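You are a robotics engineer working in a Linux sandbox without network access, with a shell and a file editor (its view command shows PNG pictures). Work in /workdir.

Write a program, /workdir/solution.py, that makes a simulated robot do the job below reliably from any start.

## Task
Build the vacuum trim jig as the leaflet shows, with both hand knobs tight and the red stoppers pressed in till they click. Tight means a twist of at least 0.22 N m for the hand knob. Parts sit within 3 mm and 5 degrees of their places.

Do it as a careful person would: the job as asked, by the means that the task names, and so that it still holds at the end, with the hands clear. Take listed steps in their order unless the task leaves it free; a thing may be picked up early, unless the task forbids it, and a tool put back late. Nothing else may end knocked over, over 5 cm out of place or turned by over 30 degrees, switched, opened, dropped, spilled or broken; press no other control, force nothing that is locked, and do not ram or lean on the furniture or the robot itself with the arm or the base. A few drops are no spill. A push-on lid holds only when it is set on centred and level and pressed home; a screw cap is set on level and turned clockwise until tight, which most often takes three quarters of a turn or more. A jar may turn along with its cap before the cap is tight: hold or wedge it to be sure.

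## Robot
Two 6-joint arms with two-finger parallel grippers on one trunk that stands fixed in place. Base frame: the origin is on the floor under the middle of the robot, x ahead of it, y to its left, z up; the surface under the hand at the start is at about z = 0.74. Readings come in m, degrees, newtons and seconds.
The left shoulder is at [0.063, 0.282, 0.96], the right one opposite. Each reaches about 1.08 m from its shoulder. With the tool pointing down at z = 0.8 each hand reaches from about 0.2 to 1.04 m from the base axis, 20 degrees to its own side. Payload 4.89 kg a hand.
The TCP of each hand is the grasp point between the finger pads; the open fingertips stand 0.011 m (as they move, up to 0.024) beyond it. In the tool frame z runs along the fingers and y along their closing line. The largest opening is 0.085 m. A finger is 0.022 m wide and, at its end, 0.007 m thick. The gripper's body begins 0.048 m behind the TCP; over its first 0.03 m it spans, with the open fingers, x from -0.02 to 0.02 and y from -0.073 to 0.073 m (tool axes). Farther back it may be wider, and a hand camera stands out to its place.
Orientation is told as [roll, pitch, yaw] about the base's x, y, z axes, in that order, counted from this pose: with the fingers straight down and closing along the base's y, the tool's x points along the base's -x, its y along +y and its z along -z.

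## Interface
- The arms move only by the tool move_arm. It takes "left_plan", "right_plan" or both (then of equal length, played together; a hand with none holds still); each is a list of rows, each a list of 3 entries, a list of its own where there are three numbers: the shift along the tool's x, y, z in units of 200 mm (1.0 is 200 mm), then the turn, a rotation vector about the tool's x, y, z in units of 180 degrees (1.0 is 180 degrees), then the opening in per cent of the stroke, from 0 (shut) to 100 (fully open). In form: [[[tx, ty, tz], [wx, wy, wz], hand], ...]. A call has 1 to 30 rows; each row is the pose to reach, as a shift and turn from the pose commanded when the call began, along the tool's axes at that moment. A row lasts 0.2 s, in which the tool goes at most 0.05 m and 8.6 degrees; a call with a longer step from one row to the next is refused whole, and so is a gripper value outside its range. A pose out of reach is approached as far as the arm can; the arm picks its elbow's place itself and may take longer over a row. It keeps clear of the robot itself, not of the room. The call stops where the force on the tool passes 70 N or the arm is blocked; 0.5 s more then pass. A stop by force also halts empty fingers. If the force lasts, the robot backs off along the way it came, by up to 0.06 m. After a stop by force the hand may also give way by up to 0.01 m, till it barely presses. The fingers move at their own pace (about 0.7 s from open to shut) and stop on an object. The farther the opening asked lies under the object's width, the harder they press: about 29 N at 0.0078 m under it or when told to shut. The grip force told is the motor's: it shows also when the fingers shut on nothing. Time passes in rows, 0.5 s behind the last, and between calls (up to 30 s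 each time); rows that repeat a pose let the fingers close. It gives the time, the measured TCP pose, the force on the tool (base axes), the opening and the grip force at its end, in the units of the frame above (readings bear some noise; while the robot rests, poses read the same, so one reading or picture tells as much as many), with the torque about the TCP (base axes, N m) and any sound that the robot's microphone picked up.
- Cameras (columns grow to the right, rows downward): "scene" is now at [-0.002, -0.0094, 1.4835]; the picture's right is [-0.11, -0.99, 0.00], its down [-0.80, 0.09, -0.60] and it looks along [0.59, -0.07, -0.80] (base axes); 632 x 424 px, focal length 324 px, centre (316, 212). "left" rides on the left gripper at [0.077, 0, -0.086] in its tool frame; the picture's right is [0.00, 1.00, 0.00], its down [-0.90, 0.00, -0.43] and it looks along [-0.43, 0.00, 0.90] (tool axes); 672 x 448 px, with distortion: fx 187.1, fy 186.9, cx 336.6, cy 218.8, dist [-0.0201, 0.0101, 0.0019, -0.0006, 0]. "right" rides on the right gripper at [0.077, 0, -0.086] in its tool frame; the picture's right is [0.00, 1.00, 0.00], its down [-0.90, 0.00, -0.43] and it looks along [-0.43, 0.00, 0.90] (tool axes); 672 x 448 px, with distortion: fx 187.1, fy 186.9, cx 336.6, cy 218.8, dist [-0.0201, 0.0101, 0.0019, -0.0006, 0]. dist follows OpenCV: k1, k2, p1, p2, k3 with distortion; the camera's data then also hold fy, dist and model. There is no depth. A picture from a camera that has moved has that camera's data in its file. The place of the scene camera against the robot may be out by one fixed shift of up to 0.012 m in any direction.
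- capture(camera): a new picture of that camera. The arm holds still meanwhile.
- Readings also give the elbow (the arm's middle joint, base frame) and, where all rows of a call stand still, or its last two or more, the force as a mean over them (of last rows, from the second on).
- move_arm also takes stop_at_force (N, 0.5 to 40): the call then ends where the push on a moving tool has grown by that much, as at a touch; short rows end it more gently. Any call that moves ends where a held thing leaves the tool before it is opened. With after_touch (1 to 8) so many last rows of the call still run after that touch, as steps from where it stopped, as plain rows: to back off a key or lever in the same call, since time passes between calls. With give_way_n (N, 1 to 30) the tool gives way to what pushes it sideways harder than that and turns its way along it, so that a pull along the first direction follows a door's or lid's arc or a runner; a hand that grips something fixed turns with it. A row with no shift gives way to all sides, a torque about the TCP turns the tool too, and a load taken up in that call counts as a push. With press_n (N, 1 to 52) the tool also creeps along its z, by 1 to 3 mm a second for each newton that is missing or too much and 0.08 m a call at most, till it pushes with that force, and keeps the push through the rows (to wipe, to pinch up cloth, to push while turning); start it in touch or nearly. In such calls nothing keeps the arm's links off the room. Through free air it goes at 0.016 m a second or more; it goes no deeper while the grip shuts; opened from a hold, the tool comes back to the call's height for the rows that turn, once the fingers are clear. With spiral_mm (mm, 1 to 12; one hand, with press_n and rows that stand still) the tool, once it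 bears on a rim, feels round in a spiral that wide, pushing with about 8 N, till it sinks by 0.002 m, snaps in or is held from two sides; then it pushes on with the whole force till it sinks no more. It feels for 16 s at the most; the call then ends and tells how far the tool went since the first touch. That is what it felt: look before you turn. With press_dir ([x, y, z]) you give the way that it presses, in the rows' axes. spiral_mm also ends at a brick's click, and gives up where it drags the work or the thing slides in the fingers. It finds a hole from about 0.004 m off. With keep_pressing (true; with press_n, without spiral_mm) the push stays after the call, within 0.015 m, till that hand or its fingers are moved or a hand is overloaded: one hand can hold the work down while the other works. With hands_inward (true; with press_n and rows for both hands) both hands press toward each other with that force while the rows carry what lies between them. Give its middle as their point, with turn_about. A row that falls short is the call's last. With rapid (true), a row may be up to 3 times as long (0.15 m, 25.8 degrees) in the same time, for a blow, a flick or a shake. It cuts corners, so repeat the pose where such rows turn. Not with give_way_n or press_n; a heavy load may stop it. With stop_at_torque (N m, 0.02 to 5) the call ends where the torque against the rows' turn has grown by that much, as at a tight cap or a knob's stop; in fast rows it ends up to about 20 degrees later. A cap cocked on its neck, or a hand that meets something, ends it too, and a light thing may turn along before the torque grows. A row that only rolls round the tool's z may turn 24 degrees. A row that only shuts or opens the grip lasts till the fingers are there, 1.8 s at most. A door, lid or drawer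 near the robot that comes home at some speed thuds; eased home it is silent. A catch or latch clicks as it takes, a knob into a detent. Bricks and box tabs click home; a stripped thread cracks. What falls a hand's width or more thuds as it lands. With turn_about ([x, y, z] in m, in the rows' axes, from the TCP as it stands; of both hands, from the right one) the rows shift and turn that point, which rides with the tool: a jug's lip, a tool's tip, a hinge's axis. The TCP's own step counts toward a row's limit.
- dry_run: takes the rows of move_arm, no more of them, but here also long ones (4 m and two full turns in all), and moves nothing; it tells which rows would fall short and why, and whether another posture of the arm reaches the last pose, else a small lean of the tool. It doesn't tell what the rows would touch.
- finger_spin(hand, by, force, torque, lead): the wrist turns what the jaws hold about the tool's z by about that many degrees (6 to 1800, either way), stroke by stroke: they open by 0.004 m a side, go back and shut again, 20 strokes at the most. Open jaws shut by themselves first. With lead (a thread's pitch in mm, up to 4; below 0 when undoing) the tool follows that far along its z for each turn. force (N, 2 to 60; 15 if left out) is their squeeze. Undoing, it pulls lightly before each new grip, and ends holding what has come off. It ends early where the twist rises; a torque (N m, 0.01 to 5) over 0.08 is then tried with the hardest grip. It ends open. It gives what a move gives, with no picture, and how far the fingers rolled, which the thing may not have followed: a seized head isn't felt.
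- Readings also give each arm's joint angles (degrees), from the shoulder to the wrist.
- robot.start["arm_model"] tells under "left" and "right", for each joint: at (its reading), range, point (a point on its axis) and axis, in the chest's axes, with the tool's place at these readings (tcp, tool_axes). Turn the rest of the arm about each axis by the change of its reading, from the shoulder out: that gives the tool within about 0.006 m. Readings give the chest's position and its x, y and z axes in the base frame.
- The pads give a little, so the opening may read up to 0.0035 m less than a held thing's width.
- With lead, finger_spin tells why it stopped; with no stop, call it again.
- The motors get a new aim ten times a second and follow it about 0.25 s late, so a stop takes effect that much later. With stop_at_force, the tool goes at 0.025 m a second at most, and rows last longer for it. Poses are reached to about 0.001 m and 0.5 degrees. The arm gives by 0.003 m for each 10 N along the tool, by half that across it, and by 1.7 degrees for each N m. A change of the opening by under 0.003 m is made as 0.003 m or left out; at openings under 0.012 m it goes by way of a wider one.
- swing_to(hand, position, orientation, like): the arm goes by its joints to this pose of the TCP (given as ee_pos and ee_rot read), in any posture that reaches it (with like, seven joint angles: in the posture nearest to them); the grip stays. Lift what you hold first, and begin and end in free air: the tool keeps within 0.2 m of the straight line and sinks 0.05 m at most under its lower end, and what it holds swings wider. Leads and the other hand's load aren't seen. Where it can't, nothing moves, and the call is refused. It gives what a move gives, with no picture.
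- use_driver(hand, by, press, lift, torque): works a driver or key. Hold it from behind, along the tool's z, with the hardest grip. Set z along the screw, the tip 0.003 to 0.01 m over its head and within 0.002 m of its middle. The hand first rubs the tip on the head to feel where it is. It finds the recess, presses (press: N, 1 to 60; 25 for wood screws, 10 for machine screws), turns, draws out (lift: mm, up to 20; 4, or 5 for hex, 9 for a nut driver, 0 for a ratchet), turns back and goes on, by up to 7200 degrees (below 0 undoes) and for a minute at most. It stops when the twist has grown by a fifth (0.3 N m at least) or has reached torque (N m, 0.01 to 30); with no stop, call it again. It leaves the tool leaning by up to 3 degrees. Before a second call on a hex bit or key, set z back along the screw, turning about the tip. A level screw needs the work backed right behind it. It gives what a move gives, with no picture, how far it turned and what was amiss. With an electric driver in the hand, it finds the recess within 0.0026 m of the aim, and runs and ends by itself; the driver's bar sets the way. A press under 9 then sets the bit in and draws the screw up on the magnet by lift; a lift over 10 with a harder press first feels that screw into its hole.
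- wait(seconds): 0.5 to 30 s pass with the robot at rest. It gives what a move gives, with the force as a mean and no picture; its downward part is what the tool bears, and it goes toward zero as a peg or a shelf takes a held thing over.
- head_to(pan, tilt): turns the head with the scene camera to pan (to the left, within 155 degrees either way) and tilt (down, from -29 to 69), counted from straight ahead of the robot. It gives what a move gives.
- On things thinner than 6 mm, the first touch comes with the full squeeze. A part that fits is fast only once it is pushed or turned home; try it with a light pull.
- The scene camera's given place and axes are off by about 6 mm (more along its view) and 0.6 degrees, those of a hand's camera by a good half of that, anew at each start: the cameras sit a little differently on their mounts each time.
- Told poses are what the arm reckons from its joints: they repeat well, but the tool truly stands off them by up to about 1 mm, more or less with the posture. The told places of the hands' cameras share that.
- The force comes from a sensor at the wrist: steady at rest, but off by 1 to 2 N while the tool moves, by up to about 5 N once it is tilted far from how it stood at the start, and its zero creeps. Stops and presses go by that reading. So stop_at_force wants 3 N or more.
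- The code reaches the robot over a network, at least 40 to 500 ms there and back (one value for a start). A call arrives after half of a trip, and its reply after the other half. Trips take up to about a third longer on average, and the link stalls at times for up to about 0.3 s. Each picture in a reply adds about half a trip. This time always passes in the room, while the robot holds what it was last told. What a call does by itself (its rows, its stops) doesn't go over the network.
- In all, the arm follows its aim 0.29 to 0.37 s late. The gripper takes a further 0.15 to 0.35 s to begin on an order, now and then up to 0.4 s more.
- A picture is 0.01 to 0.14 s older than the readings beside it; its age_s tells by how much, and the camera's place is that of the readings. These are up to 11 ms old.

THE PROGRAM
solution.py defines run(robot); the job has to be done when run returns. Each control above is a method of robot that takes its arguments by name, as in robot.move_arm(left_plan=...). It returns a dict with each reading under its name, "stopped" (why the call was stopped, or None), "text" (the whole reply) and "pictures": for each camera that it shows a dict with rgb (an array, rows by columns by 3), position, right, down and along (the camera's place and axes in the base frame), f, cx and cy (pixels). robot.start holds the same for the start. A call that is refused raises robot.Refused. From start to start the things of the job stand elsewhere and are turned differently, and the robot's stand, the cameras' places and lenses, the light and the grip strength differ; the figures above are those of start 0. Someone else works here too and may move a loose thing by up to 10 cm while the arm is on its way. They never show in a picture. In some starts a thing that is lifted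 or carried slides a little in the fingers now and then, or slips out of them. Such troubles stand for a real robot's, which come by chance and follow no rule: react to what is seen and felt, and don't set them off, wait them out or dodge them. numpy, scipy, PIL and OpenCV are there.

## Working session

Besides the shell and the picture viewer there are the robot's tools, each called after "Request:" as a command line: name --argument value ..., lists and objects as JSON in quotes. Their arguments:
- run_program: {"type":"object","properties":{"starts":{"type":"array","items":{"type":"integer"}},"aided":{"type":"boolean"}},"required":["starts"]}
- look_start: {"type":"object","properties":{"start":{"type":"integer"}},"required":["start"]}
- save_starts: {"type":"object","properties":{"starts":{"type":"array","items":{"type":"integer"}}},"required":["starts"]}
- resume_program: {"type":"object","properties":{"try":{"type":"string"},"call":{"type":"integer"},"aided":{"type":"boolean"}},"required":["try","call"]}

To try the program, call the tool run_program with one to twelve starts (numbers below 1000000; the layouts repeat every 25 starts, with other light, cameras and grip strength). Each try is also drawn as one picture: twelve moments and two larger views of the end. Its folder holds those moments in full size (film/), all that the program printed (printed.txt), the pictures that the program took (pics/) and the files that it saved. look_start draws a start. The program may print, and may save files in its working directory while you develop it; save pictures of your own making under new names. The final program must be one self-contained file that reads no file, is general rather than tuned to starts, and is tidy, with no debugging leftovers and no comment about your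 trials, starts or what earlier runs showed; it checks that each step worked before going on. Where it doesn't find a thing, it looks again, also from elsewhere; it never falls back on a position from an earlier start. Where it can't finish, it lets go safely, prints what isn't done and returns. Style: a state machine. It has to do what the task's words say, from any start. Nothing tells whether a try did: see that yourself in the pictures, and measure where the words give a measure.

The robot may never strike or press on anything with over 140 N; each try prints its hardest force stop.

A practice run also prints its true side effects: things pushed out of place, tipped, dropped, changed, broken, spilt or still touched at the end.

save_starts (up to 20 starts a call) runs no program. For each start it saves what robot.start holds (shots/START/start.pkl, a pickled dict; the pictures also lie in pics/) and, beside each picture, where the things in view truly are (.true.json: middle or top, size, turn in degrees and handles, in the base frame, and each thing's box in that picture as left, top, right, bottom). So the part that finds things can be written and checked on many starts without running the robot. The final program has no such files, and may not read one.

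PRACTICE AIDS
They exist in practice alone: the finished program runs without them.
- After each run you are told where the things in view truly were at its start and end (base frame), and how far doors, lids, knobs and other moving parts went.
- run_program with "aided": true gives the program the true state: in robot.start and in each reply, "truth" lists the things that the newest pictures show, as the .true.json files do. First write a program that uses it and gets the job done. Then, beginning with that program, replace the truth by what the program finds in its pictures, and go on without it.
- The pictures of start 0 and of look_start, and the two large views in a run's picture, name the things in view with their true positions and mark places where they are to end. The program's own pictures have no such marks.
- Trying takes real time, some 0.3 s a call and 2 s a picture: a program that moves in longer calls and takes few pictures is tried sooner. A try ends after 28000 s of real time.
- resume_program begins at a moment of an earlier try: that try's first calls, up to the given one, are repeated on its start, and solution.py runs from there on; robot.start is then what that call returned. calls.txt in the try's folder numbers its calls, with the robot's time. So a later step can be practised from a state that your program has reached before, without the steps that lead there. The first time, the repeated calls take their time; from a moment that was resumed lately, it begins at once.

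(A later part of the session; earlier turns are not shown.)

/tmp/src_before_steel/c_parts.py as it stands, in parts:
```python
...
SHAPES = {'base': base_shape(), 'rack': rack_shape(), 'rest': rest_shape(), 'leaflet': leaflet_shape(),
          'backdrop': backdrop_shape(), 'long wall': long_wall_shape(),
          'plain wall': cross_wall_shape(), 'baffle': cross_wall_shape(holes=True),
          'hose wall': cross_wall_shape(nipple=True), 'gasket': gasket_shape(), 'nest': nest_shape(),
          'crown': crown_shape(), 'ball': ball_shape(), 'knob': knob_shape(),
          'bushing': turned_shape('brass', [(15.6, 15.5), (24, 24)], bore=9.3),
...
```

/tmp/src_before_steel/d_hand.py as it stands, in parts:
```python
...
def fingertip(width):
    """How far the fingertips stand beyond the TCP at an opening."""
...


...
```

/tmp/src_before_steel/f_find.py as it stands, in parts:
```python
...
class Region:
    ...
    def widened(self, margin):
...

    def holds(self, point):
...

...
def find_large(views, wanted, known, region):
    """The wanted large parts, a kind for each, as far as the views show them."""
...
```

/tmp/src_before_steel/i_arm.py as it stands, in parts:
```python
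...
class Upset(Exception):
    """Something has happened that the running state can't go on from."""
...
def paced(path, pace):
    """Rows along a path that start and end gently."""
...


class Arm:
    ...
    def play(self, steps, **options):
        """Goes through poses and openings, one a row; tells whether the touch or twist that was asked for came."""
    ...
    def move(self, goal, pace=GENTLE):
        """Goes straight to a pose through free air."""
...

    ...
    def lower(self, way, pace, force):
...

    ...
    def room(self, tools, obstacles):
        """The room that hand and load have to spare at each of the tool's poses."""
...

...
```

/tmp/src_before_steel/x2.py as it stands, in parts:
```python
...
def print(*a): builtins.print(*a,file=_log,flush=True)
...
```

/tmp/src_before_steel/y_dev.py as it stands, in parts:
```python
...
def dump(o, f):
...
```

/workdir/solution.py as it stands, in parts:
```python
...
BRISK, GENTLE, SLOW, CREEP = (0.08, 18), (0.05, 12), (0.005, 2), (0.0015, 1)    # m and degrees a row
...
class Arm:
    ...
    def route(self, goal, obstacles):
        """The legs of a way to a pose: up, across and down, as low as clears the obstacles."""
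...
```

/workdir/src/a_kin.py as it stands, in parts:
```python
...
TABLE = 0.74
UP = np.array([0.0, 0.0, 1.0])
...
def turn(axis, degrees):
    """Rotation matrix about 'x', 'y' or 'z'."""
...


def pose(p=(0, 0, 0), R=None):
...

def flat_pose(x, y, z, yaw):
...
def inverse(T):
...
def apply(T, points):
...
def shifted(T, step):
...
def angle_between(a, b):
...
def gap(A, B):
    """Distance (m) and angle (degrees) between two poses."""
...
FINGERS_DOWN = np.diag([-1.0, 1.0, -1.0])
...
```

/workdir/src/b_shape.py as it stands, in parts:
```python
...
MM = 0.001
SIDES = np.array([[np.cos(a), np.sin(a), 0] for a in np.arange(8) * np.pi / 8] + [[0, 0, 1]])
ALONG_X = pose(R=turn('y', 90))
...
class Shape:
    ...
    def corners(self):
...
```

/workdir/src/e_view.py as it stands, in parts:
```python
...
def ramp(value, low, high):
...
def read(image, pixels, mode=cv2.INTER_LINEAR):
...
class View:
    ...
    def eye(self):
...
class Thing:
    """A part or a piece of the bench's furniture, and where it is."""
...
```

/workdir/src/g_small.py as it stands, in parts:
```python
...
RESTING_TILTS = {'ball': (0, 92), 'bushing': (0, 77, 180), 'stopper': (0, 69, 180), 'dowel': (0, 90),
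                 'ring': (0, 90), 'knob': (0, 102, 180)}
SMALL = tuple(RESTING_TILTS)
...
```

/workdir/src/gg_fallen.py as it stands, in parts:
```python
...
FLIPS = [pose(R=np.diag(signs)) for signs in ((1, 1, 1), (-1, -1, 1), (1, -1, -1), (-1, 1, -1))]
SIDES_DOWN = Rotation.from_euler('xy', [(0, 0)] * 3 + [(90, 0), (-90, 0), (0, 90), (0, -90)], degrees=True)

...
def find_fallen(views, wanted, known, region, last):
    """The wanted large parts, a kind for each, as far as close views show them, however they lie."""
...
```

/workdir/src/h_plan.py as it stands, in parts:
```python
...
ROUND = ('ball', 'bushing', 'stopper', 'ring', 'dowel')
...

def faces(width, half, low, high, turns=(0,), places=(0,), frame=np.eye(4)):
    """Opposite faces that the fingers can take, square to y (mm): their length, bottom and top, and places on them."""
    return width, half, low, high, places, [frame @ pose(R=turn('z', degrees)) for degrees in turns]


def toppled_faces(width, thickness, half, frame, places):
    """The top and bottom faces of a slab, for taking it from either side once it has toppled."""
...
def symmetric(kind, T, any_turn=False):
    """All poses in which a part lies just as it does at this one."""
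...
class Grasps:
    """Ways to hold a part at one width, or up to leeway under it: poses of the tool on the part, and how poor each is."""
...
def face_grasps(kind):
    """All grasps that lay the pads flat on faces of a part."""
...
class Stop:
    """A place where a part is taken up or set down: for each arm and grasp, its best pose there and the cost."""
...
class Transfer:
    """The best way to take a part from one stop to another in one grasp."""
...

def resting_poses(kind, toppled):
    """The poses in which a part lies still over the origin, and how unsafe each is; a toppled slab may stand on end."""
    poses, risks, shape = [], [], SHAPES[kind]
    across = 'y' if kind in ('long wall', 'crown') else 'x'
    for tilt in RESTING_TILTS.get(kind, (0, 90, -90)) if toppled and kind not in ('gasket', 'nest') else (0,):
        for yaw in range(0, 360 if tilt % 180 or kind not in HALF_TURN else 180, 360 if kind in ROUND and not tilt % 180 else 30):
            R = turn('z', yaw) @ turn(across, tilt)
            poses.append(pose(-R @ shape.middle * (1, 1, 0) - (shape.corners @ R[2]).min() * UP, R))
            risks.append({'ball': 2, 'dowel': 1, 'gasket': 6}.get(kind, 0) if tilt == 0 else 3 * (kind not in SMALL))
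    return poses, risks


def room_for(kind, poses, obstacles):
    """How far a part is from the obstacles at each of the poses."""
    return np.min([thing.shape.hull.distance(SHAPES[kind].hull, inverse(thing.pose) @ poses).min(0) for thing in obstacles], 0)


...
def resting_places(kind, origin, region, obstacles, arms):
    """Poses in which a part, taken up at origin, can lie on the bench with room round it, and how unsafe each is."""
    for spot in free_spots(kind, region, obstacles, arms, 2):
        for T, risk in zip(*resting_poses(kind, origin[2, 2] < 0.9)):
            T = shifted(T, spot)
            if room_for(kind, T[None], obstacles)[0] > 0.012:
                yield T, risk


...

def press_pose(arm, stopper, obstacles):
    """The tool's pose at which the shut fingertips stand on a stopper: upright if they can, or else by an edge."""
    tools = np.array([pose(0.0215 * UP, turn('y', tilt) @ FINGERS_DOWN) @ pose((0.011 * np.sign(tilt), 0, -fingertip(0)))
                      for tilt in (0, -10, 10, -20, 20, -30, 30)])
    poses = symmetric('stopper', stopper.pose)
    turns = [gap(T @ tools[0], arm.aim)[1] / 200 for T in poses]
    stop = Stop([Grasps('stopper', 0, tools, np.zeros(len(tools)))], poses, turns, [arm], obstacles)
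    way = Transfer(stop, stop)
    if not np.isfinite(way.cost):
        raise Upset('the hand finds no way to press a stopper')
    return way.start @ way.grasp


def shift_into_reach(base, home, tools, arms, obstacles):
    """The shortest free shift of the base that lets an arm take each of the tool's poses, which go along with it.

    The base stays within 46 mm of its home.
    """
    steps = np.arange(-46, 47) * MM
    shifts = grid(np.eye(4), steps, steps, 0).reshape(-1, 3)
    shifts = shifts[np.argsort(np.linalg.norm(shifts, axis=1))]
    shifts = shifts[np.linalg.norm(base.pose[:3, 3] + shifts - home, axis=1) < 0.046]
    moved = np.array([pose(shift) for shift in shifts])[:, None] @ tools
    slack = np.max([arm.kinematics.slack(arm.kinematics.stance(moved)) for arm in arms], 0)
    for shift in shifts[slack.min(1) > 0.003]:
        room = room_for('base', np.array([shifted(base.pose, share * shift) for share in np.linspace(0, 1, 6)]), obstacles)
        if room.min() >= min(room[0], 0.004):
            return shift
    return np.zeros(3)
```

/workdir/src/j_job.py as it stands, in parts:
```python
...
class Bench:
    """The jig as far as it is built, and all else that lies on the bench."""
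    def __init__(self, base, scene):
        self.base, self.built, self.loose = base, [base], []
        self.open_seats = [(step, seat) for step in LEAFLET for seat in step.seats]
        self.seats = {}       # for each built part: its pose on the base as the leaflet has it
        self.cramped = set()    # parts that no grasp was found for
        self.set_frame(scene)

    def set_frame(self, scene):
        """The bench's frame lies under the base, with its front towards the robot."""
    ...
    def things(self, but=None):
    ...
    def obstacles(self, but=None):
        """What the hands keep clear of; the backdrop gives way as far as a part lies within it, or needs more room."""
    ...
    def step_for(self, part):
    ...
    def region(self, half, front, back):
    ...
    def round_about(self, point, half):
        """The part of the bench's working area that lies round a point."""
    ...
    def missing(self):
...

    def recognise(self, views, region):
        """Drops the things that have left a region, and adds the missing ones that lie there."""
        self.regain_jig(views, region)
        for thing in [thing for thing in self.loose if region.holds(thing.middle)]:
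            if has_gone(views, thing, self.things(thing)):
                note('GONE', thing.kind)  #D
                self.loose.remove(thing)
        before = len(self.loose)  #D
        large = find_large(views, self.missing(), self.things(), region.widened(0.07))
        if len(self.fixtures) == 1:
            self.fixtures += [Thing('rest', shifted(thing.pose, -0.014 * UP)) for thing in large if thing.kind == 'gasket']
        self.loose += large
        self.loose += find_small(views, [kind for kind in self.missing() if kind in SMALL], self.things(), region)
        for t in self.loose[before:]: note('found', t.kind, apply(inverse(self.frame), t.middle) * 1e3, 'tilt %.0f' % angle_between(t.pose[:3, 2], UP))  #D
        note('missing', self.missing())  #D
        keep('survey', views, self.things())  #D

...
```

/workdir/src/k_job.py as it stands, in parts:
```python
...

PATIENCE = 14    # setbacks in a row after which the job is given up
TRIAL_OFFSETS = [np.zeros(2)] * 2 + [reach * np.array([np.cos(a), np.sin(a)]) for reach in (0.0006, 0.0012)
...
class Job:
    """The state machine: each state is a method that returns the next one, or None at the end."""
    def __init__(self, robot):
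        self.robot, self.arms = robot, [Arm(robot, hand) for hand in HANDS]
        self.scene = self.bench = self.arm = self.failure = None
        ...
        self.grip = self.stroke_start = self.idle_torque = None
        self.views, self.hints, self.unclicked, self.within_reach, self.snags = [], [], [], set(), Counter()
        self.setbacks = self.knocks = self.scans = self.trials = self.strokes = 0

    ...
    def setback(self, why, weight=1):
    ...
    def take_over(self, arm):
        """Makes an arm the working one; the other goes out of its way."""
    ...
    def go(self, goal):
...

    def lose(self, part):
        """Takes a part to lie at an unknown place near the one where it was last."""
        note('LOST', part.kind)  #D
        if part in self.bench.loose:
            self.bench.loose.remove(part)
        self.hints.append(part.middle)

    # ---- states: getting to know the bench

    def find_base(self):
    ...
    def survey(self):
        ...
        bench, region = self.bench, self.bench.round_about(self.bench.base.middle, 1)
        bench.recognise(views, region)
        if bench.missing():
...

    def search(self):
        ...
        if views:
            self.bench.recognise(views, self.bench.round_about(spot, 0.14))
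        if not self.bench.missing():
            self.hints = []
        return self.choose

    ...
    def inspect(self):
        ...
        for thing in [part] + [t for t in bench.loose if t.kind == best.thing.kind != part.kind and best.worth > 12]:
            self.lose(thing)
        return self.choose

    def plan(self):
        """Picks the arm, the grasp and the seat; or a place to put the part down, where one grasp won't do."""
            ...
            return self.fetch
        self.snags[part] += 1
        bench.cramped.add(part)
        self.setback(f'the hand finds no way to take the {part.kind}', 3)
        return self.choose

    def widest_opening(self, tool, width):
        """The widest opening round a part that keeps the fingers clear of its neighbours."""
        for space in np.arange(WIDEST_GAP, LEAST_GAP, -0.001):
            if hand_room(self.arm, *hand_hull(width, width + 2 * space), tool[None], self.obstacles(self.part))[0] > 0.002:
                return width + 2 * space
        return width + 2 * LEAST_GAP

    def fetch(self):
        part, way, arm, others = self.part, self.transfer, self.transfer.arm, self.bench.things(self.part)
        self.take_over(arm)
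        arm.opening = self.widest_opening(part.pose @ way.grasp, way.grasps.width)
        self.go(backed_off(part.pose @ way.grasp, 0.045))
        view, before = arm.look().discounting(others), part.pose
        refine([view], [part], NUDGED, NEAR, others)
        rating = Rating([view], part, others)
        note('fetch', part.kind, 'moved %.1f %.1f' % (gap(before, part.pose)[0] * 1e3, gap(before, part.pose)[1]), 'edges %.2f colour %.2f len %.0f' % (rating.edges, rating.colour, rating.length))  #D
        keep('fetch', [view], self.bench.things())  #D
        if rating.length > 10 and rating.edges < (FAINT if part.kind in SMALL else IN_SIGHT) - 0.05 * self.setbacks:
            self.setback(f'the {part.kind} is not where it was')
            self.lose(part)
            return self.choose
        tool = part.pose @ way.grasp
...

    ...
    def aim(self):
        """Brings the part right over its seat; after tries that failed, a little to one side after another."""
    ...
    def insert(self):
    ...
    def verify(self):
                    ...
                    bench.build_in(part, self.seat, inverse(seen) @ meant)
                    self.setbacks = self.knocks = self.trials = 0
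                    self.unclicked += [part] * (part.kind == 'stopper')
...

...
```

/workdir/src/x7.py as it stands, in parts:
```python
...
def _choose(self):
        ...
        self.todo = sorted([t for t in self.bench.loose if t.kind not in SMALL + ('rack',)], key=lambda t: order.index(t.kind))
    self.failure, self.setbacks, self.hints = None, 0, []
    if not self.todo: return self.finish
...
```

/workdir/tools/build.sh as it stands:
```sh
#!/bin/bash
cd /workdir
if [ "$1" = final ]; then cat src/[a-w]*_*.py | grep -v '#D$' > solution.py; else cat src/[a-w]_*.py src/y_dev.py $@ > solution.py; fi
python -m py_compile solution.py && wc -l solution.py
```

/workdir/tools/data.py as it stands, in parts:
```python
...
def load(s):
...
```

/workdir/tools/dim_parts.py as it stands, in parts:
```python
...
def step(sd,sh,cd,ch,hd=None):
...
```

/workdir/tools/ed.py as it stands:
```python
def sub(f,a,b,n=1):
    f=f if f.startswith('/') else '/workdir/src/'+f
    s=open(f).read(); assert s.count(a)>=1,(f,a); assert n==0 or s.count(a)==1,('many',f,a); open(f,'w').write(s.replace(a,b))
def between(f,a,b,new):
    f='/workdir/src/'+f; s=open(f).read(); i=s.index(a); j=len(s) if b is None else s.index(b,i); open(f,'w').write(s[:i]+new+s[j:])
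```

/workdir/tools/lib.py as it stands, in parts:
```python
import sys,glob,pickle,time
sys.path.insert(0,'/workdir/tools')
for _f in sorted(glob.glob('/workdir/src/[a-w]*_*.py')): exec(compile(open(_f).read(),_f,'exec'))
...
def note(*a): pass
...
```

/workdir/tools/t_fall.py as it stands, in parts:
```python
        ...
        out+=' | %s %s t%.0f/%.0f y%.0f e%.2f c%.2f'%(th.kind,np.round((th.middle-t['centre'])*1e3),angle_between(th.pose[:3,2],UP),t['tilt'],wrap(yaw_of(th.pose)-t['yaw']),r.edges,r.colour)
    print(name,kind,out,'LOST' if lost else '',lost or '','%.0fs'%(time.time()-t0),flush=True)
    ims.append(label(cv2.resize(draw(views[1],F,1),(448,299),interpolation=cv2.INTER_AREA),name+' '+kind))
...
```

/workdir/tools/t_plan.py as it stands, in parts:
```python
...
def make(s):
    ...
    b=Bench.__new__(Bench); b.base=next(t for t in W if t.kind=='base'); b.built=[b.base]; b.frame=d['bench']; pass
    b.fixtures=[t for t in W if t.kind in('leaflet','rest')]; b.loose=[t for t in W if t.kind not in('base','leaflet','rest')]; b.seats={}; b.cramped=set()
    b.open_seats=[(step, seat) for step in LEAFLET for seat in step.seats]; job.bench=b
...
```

```bash
cd /workdir; export OMP_NUM_THREADS=1 OPENBLAS_NUM_THREADS=1; cat > /tmp/p.py <<'E'
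import sys,re; sys.path.insert(0,'/workdir/tools')
from ed import *
sub('j_job.py','''        self.seats = {}       # for each built part: its pose on the base as the leaflet has it
        self.cramped = set()    # parts that no grasp was found for
''','''        self.seats = {}         # for each built part: its pose on the base as the leaflet has it
        self.last = {}          # for each kind: how the part lay that was lost last
        self.hints = []         # spots that want a close look
        self.cramped = set()    # parts that no grasp was found for
''')
sub('j_job.py','''    def recognise(self, views, region):
        """Drops the things that have left a region, and adds the missing ones that lie there."""''','''    def lose(self, part):
        """Takes a part to lie at an unknown place near the one where it was last."""
        note('LOST', part.kind)  #D
        self.loose.remove(part)
        self.last[part.kind] = part.pose
        self.hints.append(part.middle)

    def recognise(self, views, region, close):
        """Drops the things that have left a region, and adds the missing ones that lie there."""''')
sub('j_job.py','''                note('GONE', thing.kind)  #D
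                self.loose.remove(thing)
''','''                self.lose(thing)
''')
sub('j_job.py','''        large = find_large(views, self.missing(), self.things(), region.widened(0.07))
        if len(self.fixtures) == 1:
            self.fixtures += [Thing('rest', shifted(thing.pose, -0.014 * UP)) for thing in large if thing.kind == 'gasket']
        self.loose += large
''','''        wanted = views, self.missing(), self.things(), region.widened(0.06)
        large = find_fallen(*wanted, self.last) if close else find_large(*wanted)
        if len(self.fixtures) == 1:
            self.fixtures += [Thing('rest', shifted(thing.pose, -0.014 * UP)) for thing in large if thing.kind == 'gasket']
        self.loose += large
''')
sub('j_job.py','''        note('missing', self.missing())  #D
''','''        self.hints = self.hints if self.missing() else []
        note('missing', self.missing())  #D
''')
between('k_job.py','    def lose(self, part):','    # ---- states: getting','')
s=open('/workdir/src/k_job.py').read()
s=s.replace('self.views, self.hints, self.unclicked, self.within_reach, self.snags = [], [], [], set(), Counter()','self.views, self.unclicked, self.within_reach, self.snags = [], [], set(), Counter()')
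s=s.replace('''        if not self.bench.missing():
            self.hints = []
''','')
s=s.replace('self.hints','self.bench.hints').replace('self.lose(','self.bench.lose(')
s=s.replace('bench.recognise(views, region)','bench.recognise(views, region, close=False)').replace('self.bench.round_about(spot, 0.14))','self.bench.round_about(spot, 0.14), close=True)')
s=s.replace('self.bench.hints = loose_spots','bench.hints = loose_spots')
open('/workdir/src/k_job.py','w').write(s)
sub('/workdir/tools/t_plan.py','b.cramped=set()','b.cramped=set(); b.hints=[]; b.last={}')
E
python /tmp/p.py; grep -n "lose(\|hints" src/k_job.py; sed -i 's/self.failure, self.setbacks, self.hints/self.failure, self.setbacks, self.bench.hints/' src/x7.py
cat >> tools/t_fall.py <<'E'
E
python - <<'E'
s=open('/workdir/tools/t_fall.py').read()
s=s.replace("    print(name,kind,out","    pickle.dump(([(t.kind,t.pose) for t in things],[(t.kind,t.pose) for t in F],frame),open('/workdir/view/fall_%s.pkl'%name.replace('/','_'),'wb'))\n    print(name,kind,out")
open('/workdir/tools/t_fall.py','w').write(s)
E
(python tools/t_fall.py 0/ 12/ > /tmp/o1 2>&1 & python tools/t_fall.py 17/ 24/ > /tmp/o2 2>&1; wait)
cat > tools/t_fplan.py <<'E'
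from t_plan import *
Bench.foreseen=lambda s,p:[]
def cases(sel):
    for f in sorted(glob.glob('/workdir/view/fall_*.pkl')):
        name=f.split('fall_')[1][:-4]
        if sel and not any(name.startswith(s) for s in sel): continue
        K,F,frame=pickle.load(open(f,'rb'))
        for i in range(len(F)):
            job=make(int(name.split('_')[0])); b=job.bench; W=[Thing(*k) for k in K+F]; th=W[len(K)+i]
            b.base.pose=W[0].pose; b.fixtures=[t for t in W if t.kind in('leaflet','rest')]
            inv=inverse(b.base.pose)
            b.loose=[t for t in W if t.kind not in('base','leaflet','rest') and (t is th or t.kind in SMALL or np.abs(apply(inv,t.middle)[:2]/(0.175,0.095)).max()>1)]
            yield name,job,th
if __name__=='__main__':
  for name,job,th in cases(sys.argv[1:]):
    b=job.bench; job.part=th; job.step=b.step_for(th); line=''; t0=time.time()
    if th.pose[2,2]>0.999 and th.corners[:,2].min()<TABLE+0.003 and th.kind!='gasket': continue
    t00=angle_between(th.pose[:3,2],UP)
    for hop in range(5):
        nxt=job.plan(); tr=job.transfer; tl=lambda T:angle_between((T@tr.grasp)[:3,2],-UP)
        if nxt!=job.fetch:
            line+=' | BAD src %.1f'%Stop(face_grasps(th.kind), symmetric(th.kind, th.pose), 0, job.arms, job.obstacles(th)).cost.min(); break
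        line+=' | %s %.1f t%.0f/%.0f w%.0f'%(tr.arm.hand[0],tr.cost,tl(tr.start),tl(tr.end),tr.grasps.width*1e3)
        if job.seat is not None: break
        th.pose=shifted(tr.end,(TABLE-apply(tr.end,th.shape.corners)[:,2].min())*UP); line+=' R>%.0f h%.0f'%(angle_between(th.pose[:3,2],UP),1e3*np.ptp(th.corners[:,2]))
    print(name,th.kind,'tilt %.0f'%t00,line,'%.0fs'%(time.time()-t0),flush=True)
E
(python tools/t_fplan.py 0_ 17_ > /tmp/o1 2>&1 & python tools/t_fplan.py 12_ 24_ > /tmp/o2 2>&1; wait); cat /tmp/o1 /tmp/o2
```

```text
143:            bench.hints = loose_spots(fresh, bench.things(), region, len(bench.missing()) + 3 * self.scans)
148:        spot = self.bench.hints.pop(0)
161:        if self.bench.hints:
205:            self.bench.lose(thing)
259:            self.bench.lose(part)
274:        self.bench.hints.append(part.middle)
310:            self.bench.hints.append(part.middle)
477:            self.bench.lose(part)
504:            self.bench.lose(arm.load)
507:            self.bench.hints.append(arm.tool[:3, 3])
0_083 long wall tilt 0  | l 0.4 t0/0 w16 0s
0_099 long wall tilt 91  | l 8.9 t30/60 w63 R>90 h260 | r 2.9 t60/30 w16 3s
0_116 hose wall tilt 41  | r 6.1 t42/10 w15 0s
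0_132 baffle tilt 89  | BAD src 1.9 4s
0_149 plain wall tilt 74  | BAD src 1.7 5s
0_165 gasket tilt 5  | l 1.5 t12/15 w16 0s
0_198 crown tilt 0  | l 0.8 t0/0 w42 0s
17_099 long wall tilt 0  | l 0.7 t10/10 w16 0s
17_149 plain wall tilt 91  | r 3.7 t41/50 w15 R>0 h55 | l 0.7 t10/10 w15 4s
17_165 gasket tilt 0  | l 3.7 t40/40 w16 0s
17_197 crown tilt 12  | l 0.6 t8/20 w42 0s
12_083 long wall tilt 90  | BAD src inf 0s
12_083 long wall tilt 75  | BAD src inf 0s
12_102 hose wall tilt 133  | BAD src inf 0s
12_135 plain wall tilt 87  | r 5.4 t19/40 w55 R>90 h97 | l 2.7 t50/40 w15 5s
12_153 nest tilt 5  | l 0.6 t5/0 w42 0s
24_116 baffle tilt 90  | BAD src inf 0s
24_116 hose wall tilt 87  | r 6.0 t29/40 w55 R>90 h97 | l 2.7 t50/40 w15 3s
24_116 plain wall tilt 90  | BAD src inf 0s
24_137 gasket tilt 7  | BAD src inf 0s
```

```bash
cd /workdir; export OMP_NUM_THREADS=1 OPENBLAS_NUM_THREADS=1; cat > /tmp/p.py <<'E'
import sys,re; sys.path.insert(0,'/workdir/tools')
from ed import *
between('h_plan.py','def toppled_faces(','def symmetric(','''def slab_faces(thickness, height, half, low, turns, places):
    """The sides of a slab from its top or its bottom, and its top and bottom from either side."""
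    frames = [pose((0, 0, height / 2 * MM), turn('z', degrees)) for degrees in turns]
    sides = [faces(thickness, half, low - height / 2, height / 2, [0], places, frame @ pose(R=turn('x', flip)))
             for frame in frames for flip in (0, 180)]
    ends = [faces(height, half, -thickness / 2, thickness / 2, [0], places, frame @ pose(R=turn('x', side)))
            for frame in frames for side in (-90, 90)]
    return [(*group[0][:-1], [entry[-1][0] for entry in group]) for group in (sides, ends)]


GRIP_FACES = {
    'ball': [faces(16, 0, 14, 24)],
    'bushing': [faces(24, 0, 15.5, 24)],
    'stopper': [faces(18, 0, 9, 21)],
    'ring': [faces(22, 0, 0, 10)],
    'dowel': [faces(10, 0, 13, 34)],
    'knob': [faces(12, 18, 17, 30, places=(-12, 0, 12)), faces(44, 3, 14, 30, [90]),
             faces(30, 6, -5, 5, [0, 180], frame=pose((0, 0, 0.015), turn('x', 90)))],
    'long wall': slab_faces(16, 63, 110, 33, [0, 180], range(-80, 81, 20)),
    'hose wall': slab_faces(15, 55, 48, 30, [90, 270], (-36, -28, -22, 0, 22, 28, 36)),
    'baffle': slab_faces(15, 55, 48, 37, [90], (-36, -14, 0, 14, 36)),
    'plain wall': slab_faces(15, 55, 48, 30, [90], (-36, -28, -22, 0, 22, 28, 36)),
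    'gasket': [faces(16, 66, 0, 4, [0, 180], (-51, -38, -24, 0, 24, 38, 51), pose((0, 0.052, 0)))],
    'nest': [faces(42, 38, 12, 28, [0, 180])],
    'crown': slab_faces(42, 22, 38, 0, [0], [0]),
}


''')
E
cp src/h_plan.py /tmp/h_plan.bak; sed -n 1,12p /dev/null; python - <<'E'
print()
E
```

```text
(no output)
```

```bash
cd /workdir; export OMP_NUM_THREADS=1 OPENBLAS_NUM_THREADS=1; cat > /tmp/p.py <<'E'
import sys,re; sys.path.insert(0,'/workdir/tools')
from ed import *
between('h_plan.py','def faces(','def symmetric(','''def faces(width, half, low, high, turns=(0,), places=(0,), frames=(np.eye(4),)):
    """Opposite faces that the fingers can take, square to y (mm): their length, bottom and top, and places on them."""
    return width, half, low, high, places, [pose(R=turn('z', degrees)) @ frame for degrees in turns for frame in frames]


def slab_faces(thickness, height, half, low, turns, places):
    """The sides of a slab, taken from its top or its bottom; and its top and bottom, taken from either side."""
    top, bottom, *sides = (pose((0, 0, height / 2 * MM), turn('x', degrees)) for degrees in (0, 180, -90, 90))
    return [faces(thickness, half, low - height / 2, height / 2, turns, places, (top, bottom)),
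            faces(height, half, -thickness / 2, thickness / 2, turns, places, sides)]


GRIP_FACES = {
    'ball': [faces(16, 0, 14, 24)],
    'bushing': [faces(24, 0, 15.5, 24)],
    'stopper': [faces(18, 0, 9, 21)],
    'ring': [faces(22, 0, 0, 10)],
    'dowel': [faces(10, 0, 13, 34)],
    'knob': [faces(12, 18, 17, 30, places=(-12, 0, 12)), faces(44, 3, 14, 30, [90]),
             faces(30, 6, -5, 5, frames=[pose((0, 0, 0.015), turn('x', 90) @ turn('z', spin)) for spin in (0, 180)])],
    'long wall': slab_faces(16, 63, 110, 33, [0, 180], range(-80, 81, 20)),
    'hose wall': slab_faces(15, 55, 48, 30, [90, 270], (-28, -22, 0, 22, 28)),
    'baffle': slab_faces(15, 55, 48, 37, [90], (-28, -14, 0, 14, 28)),
    'plain wall': slab_faces(15, 55, 48, 30, [90], (-28, -22, 0, 22, 28)),
    'gasket': [faces(16, 66, 0, 4, [0, 180], (-51, -38, -24, 0, 24, 38, 51),
                     [pose((0, 0.052, 0), turn('z', spin)) for spin in (0, 180)][:0])],
    'nest': [faces(42, 38, 12, 28, [0, 180])],
    'crown': slab_faces(42, 22, 38, 0, [0], [0]),
}


''')
sub('h_plan.py','''    'gasket': [faces(16, 66, 0, 4, [0, 180], (-51, -38, -24, 0, 24, 38, 51),
                     [pose((0, 0.052, 0), turn('z', spin)) for spin in (0, 180)][:0])],''','''    'gasket': [faces(16, 66, 0, 4, [0, 180], (-51, -38, -24, 0, 24, 38, 51), [pose((0, side * 0.052, 0)) for side in (-1, 1)][1:])],''')
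# keep the meaning of the frames: the turn is made about each frame's own axis
sub('h_plan.py','''def faces(width, half, low, high, turns=(0,), places=(0,), frames=(np.eye(4),)):
    """Opposite faces that the fingers can take, square to y (mm): their length, bottom and top, and places on them."""
    return width, half, low, high, places, [pose(R=turn('z', degrees)) @ frame for degrees in turns for frame in frames]
''','''def faces(width, half, low, high, turns=(0,), places=(0,), frames=(np.eye(4),)):
    """Opposite faces that the fingers can take, square to y (mm): their length, bottom and top, and places on them."""
    return width, half, low, high, places, [frame @ pose(R=turn('z', degrees)) for degrees in turns for frame in frames]
''')
between('h_plan.py','    top, bottom, *sides =','GRIP_FACES = {','''    top, bottom, *sides = ([pose((0, 0, height / 2 * MM), turn('z', spin) @ turn('x', tilt)) for spin in turns]
                           for tilt in (0, 180, -90, 90))
    return [faces(thickness, half, low - height / 2, height / 2, [0], places, top + bottom),
            faces(height, half, -thickness / 2, thickness / 2, [0], places, sides[0] + sides[1])]


''')
sub('h_plan.py',"faces(30, 6, -5, 5, frames=[pose((0, 0, 0.015), turn('x', 90) @ turn('z', spin)) for spin in (0, 180)])","faces(30, 6, -5, 5, [0, 180], frames=[pose((0, 0, 0.015), turn('x', 90))])")
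sub('h_plan.py',"[pose((0, side * 0.052, 0)) for side in (-1, 1)][1:]","[pose((0, 0.052, 0))]")
between('h_plan.py','def resting_poses(','def room_for(','''def resting_poses(kind, toppled):
    """The poses in which a part lies still over the origin, and how unsafe each is; a toppled slab may lie on any side."""
    shape, sides = SHAPES[kind], [np.eye(3)]
    if toppled and kind in SMALL:
        sides = [turn('x', tilt) for tilt in RESTING_TILTS[kind]]
    elif toppled and kind not in ('gasket', 'nest'):
        sides = [R for R in SIDES_DOWN.as_matrix()[2:] if kind != 'hose wall' or R[2, 0] > -0.5]
    for side in sides:
        level = abs(side[2, 2]) > 0.99
        for yaw in range(0, 180 if level and kind in HALF_TURN else 360, 360 if level and kind in ROUND else 30):
            R = turn('z', yaw) @ side
            risk = {'ball': 2, 'dowel': 1, 'gasket': 6}.get(kind, 0) if side[2, 2] > 0.99 else 3 * (kind not in SMALL)
            yield pose(-R @ shape.middle * (1, 1, 0) - (shape.corners @ R[2]).min() * UP, R), risk


''')
sub('h_plan.py',"for T, risk in zip(*resting_poses(kind, origin[2, 2] < 0.9)):","for T, risk in resting_poses(kind, origin[2, 2] < 0.9):")
between('h_plan.py','def press_pose(','def shift_into_reach(','''def fingertips_on(point, tilts):
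    """Poses of the tool at which the shut fingertips stand on a point: flat, or if tilted, by an edge."""
    return np.array([pose(point, turn('y', tilt) @ FINGERS_DOWN) @ pose((0.011 * np.sign(tilt), 0, -fingertip(0)))
                     for tilt in tilts])


def drag_transfer(thing, arms, obstacles, loose, region):
    """The best way to draw a part along under the shut fingertips, to where the fingers can take it."""
    shape, kind = thing.shape, thing.kind
    top = apply(thing.pose, shape.faces[shape.faces[:, 3:6] @ thing.pose[2, :3] > 0.6, :3])
    top = top[np.argsort(np.linalg.norm((top - thing.middle)[:, :2], axis=1))]
    places = list(product(top[np.geomspace(1, len(top), 10).astype(int) - 1], (0.001, 0.005, 0.011), range(0, 360, 30)))
    tools = np.concatenate([flat_pose(*point + height * UP, spin) @ fingertips_on((0, 0, 0), (0, -20, 20, -40, 40))
                            for point, height, spin in places])
    costs = np.repeat([(np.linalg.norm(point - thing.middle) / 0.04) ** 2 + 200 * height for point, height, _ in places], 5)
    lengthwise = thing.pose[:3, np.ptp(shape.corners, axis=0).argmax()]
    ends, extras = [], []
    for bearing in np.arctan2(lengthwise[1], lengthwise[0]) + np.arange(16) * np.pi / 8:
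        path = np.array([shifted(thing.pose, way * np.array([np.cos(bearing), np.sin(bearing), 0])) for way in np.arange(19) * 0.01])
        rooms = (room_for(kind, path, things) for things in ([t for t in obstacles if t not in loose], obstacles))
        clear, untouched = (np.minimum.accumulate(room) > min(room[0], 0.003) - 0.002 for room in rooms)
        for k in (3, 5, 8, 12, 18):
            if clear[k] and region.holds(apply(path[k], shape.middle)):
                taking = Stop(face_grasps(kind), symmetric(kind, path[k]), 0, arms, obstacles).cost.min()
                ends.append(path[k])
                extras.append(min(taking, 12) + 0.15 * k + 5 * (not untouched[k])
                              + 3 * ramp(room_for(kind, path[k:k + 1], obstacles)[0], 0.03, 0))
    groups = [Grasps(kind, 0, inverse(thing.pose) @ tools, costs)]
    if ends and len(groups[0].tools):
        return Transfer(Stop(groups, thing.pose[None], 0, arms, obstacles), Stop(groups, np.array(ends), extras, arms, obstacles))


def press_pose(arm, stopper, obstacles):
    """The tool's pose at which the shut fingertips stand on a stopper."""
    tools = fingertips_on(0.0215 * UP, (0, -10, 10, -20, 20, -30, 30))
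    poses = symmetric('stopper', stopper.pose)
    turns = [gap(T @ tools[0], arm.aim)[1] / 200 for T in poses]
    stop = Stop([Grasps('stopper', 0, tools, np.zeros(len(tools)))], poses, turns, [arm], obstacles)
    way = Transfer(stop, stop)
    if not np.isfinite(way.cost):
        raise Upset('the hand finds no way to press a stopper')
    return way.start @ way.grasp


''')
sub('gg_fallen.py',"[(0, 0)] * 3 + [(90, 0), (-90, 0), (0, 90), (0, -90)]","[(0, 0)] * 3 + [(90, 0), (-90, 0), (0, 90), (0, -90), (180, 0)]")
sub('k_job.py','''        self.snags[part] += 1
        bench.cramped.add(part)
        self.setback(f'the hand finds no way to take the {part.kind}', 3)
        return self.choose
''','''        self.snags[part] += 1
        if part in bench.cramped:
            return self.drag
        bench.cramped.add(part)
        return self.choose

    def drag(self):
        """Draws a part that the fingers can't get round into the open, with the shut fingertips on its top."""
        bench, part = self.bench, self.part
        self.setback(f'the hand finds no way to take the {part.kind}', 2)
        movable = [thing for thing in bench.loose if thing.kind != 'rack']
        way = drag_transfer(part, self.arms, self.obstacles(part), movable, bench.region(0.45, -0.225, 0.2))
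        if way and np.isfinite(way.cost):
            arm, shift = way.arm, (way.end - way.start)[:3, 3]
            note('DRAG', part.kind, arm.hand, shift * 1e3, 'cost %.1f' % way.cost)  #D
            self.take_over(arm)
            arm.opening = 0
            self.go(shifted(way.start @ way.grasp, 0.012 * UP))
            if arm.lower(0.03, (0.002, 1), 4):
                rows = paced([arm.aim, shifted(arm.aim, shift)], (0.01, 1))
                arm.play(rows, press_n=7, press_dir=(-arm.aim[2, :3]).tolist())
                part.pose = way.end
            arm.move(shifted(arm.aim, 0.045 * UP))
        bench.lose(part)
        return self.choose
''')
sub('/workdir/tools/t_fplan.py','''            line+=' | BAD src %.1f'%Stop(face_grasps(th.kind), symmetric(th.kind, th.pose), 0, job.arms, job.obstacles(th)).cost.min(); break
''','''            if nxt!=job.drag: continue
            line+=' | BAD src %.1f'%Stop(face_grasps(th.kind), symmetric(th.kind, th.pose), 0, job.arms, job.obstacles(th)).cost.min(); t1=time.time()
            w=drag_transfer(th,job.arms,job.obstacles(th),[t for t in b.loose if t.kind!='rack'],b.region(0.45,-0.225,0.2))
            if not w or not np.isfinite(w.cost): line+=' NO DRAG'; break
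            line+=' drag %s %.1f %s t%.0f %.0fs'%(w.arm.hand[0],w.cost,(w.end-w.start)[:2,3]@b.frame[:2,:2]*1e3,angle_between((w.start@w.grasp)[:3,2],-UP),time.time()-t1); th.pose=w.end; continue
''')
sub('/workdir/tools/t_fplan.py','range(5)','range(8)')
E
python /tmp/p.py; (python tools/t_fplan.py 0_ 17_ > /tmp/o1 2>&1 & python tools/t_fplan.py 12_ 24_ > /tmp/o2 2>&1; wait); cat /tmp/o1 /tmp/o2
```

```text
0_083 long wall tilt 0  | l 0.4 t0/0 w16 0s
0_099 long wall tilt 91  | l 8.7 t30/60 w63 R>90 h260 | r 2.9 t60/30 w16 4s
0_116 hose wall tilt 41  | r 6.1 t42/10 w15 0s
0_132 baffle tilt 89  | l 7.4 t21/20 w55 R>90 h15 | l 8.8 t30/60 w55 R>90 h97 | l 2.4 t50/40 w15 10s
0_149 plain wall tilt 74  | r 6.5 t16/0 w55 R>90 h15 | l 8.8 t30/60 w55 R>90 h97 | l 2.7 t50/40 w15 10s
0_165 gasket tilt 5  | l 1.5 t12/15 w16 0s
0_198 crown tilt 0  | l 0.8 t0/0 w42 0s
17_099 long wall tilt 0  | l 0.7 t10/10 w16 0s
17_149 plain wall tilt 91  | r 3.7 t41/50 w15 R>0 h55 | l 0.7 t10/10 w15 4s
17_165 gasket tilt 0  | l 3.7 t40/40 w16 0s
17_197 crown tilt 12  | l 0.6 t8/20 w42 0s
12_083 long wall tilt 90  | BAD src inf drag l 11.9 [   9.65 -119.61] t0 1s | l 12.1 t30/60 w63 R>90 h260 | r 2.9 t60/30 w16 5s
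12_083 long wall tilt 75  | BAD src inf drag l 13.2 [  13.03 -119.29] t20 1s | l 12.0 t33/60 w63 R>90 h260 | l 2.8 t50/40 w16 5s
12_102 hose wall tilt 133  | r 11.5 t47/0 w15 R>180 h55 | r 6.6 t40/50 w15 R>90 h97 | l 2.7 t50/40 w15 12s
12_135 plain wall tilt 87  | r 5.4 t19/40 w55 R>90 h97 | l 2.7 t50/40 w15 6s
12_153 nest tilt 5  | l 0.6 t5/0 w42 0s
24_116 baffle tilt 90  | BAD src inf drag l 3.0 [ 28.26 -10.07] t0 5s | r 8.9 t30/60 w55 R>90 h97 | l 2.4 t50/40 w15 10s
24_116 hose wall tilt 87  | r 5.9 t29/40 w55 R>90 h97 | l 2.7 t50/40 w15 5s
24_116 plain wall tilt 90  | BAD src inf drag r 4.2 [49.88  3.46] t0 4s | r 9.3 t30/60 w55 R>90 h97 | l 2.7 t50/40 w15 8s
24_137 gasket tilt 7  | BAD src inf drag l 18.2 [  6.34 -29.32] t40 0s | BAD src inf drag l 12.9 [29.52 -5.36] t40 0s | l 4.3 t36/35 w16 2s
```

```bash
cd /workdir; export OMP_NUM_THREADS=1 OPENBLAS_NUM_THREADS=1; cat > /tmp/p.py <<'E'
import sys,re; sys.path.insert(0,'/workdir/tools')
from ed import *
sub('k_job.py','PATIENCE = 14','PATIENCE = 20')
sub('k_job.py','''IN_SIGHT) - 0.05 * self.setbacks:
''','''IN_SIGHT) - 0.05 * self.doubts:
            self.doubts += 1
''')
sub('k_job.py','self.setbacks = self.knocks = self.scans =','self.setbacks = self.doubts = self.knocks = self.scans =')
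sub('k_job.py','self.setbacks = self.knocks = self.trials = 0','self.setbacks = self.doubts = self.knocks = self.trials = 0')
E
python /tmp/p.py; cat > src/x8.py <<'E'

# experiment: the large parts only, each dropped once on its way
_rng = np.random.default_rng(int(time.time()) % 100000 + os.getpid())
_old_choose, _old_carry = Job.choose, Job.carry
def _choose(self):
    if not hasattr(self, 'dropped'):
        self.dropped = Counter()
        self.bench.open_seats = [e for e in self.bench.open_seats if e[0].kind not in SKIP]
    return _old_choose(self)
def _carry(self):
    arm, part = self.arm, self.part
    key = part.kind, len(self.bench.open_seats)
    if self.dropped[key] or _rng.random() > CHANCE:
        self.dropped[key] += 1
        return _old_carry(self)
    self.dropped[key] += 1
    goal = shifted(self.transfer.end, (self.step.entry - self.drop + 0.012) * UP) @ inverse(arm.hold)
    rows = [r for leg in arm.route(goal, self.obstacles(part)) for r in paced(leg, GENTLE)]
    k = min(int(_rng.choice([5, 6, 7, 8])), len(rows) - 3)
    arm.play(rows[:k] + [arm.width + 0.03] + rows[k:k + 1], rapid=True)
    arm.play([0])
    note('FORCED DROP', part.kind, k)
    raise Upset('forced drop')
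def _named(f, name):
    f.__name__ = name; setattr(Job, name, f)
_named(_choose, 'choose'); _named(_carry, 'carry')
SKIP, CHANCE = SMALL + ('crown',), 0.8
E
tools/build.sh src/x8.py; python tools/lint.py solution.py
```

```text
2666 solution.py
undefined {'find_fallen': 1936, 'SIDES_DOWN': 1517}
unused ['_', '__getattr__', '__init__', 'gloss', 'persistent_id', 'persistent_load', 'pics', 'sketch', 'wrap']
```

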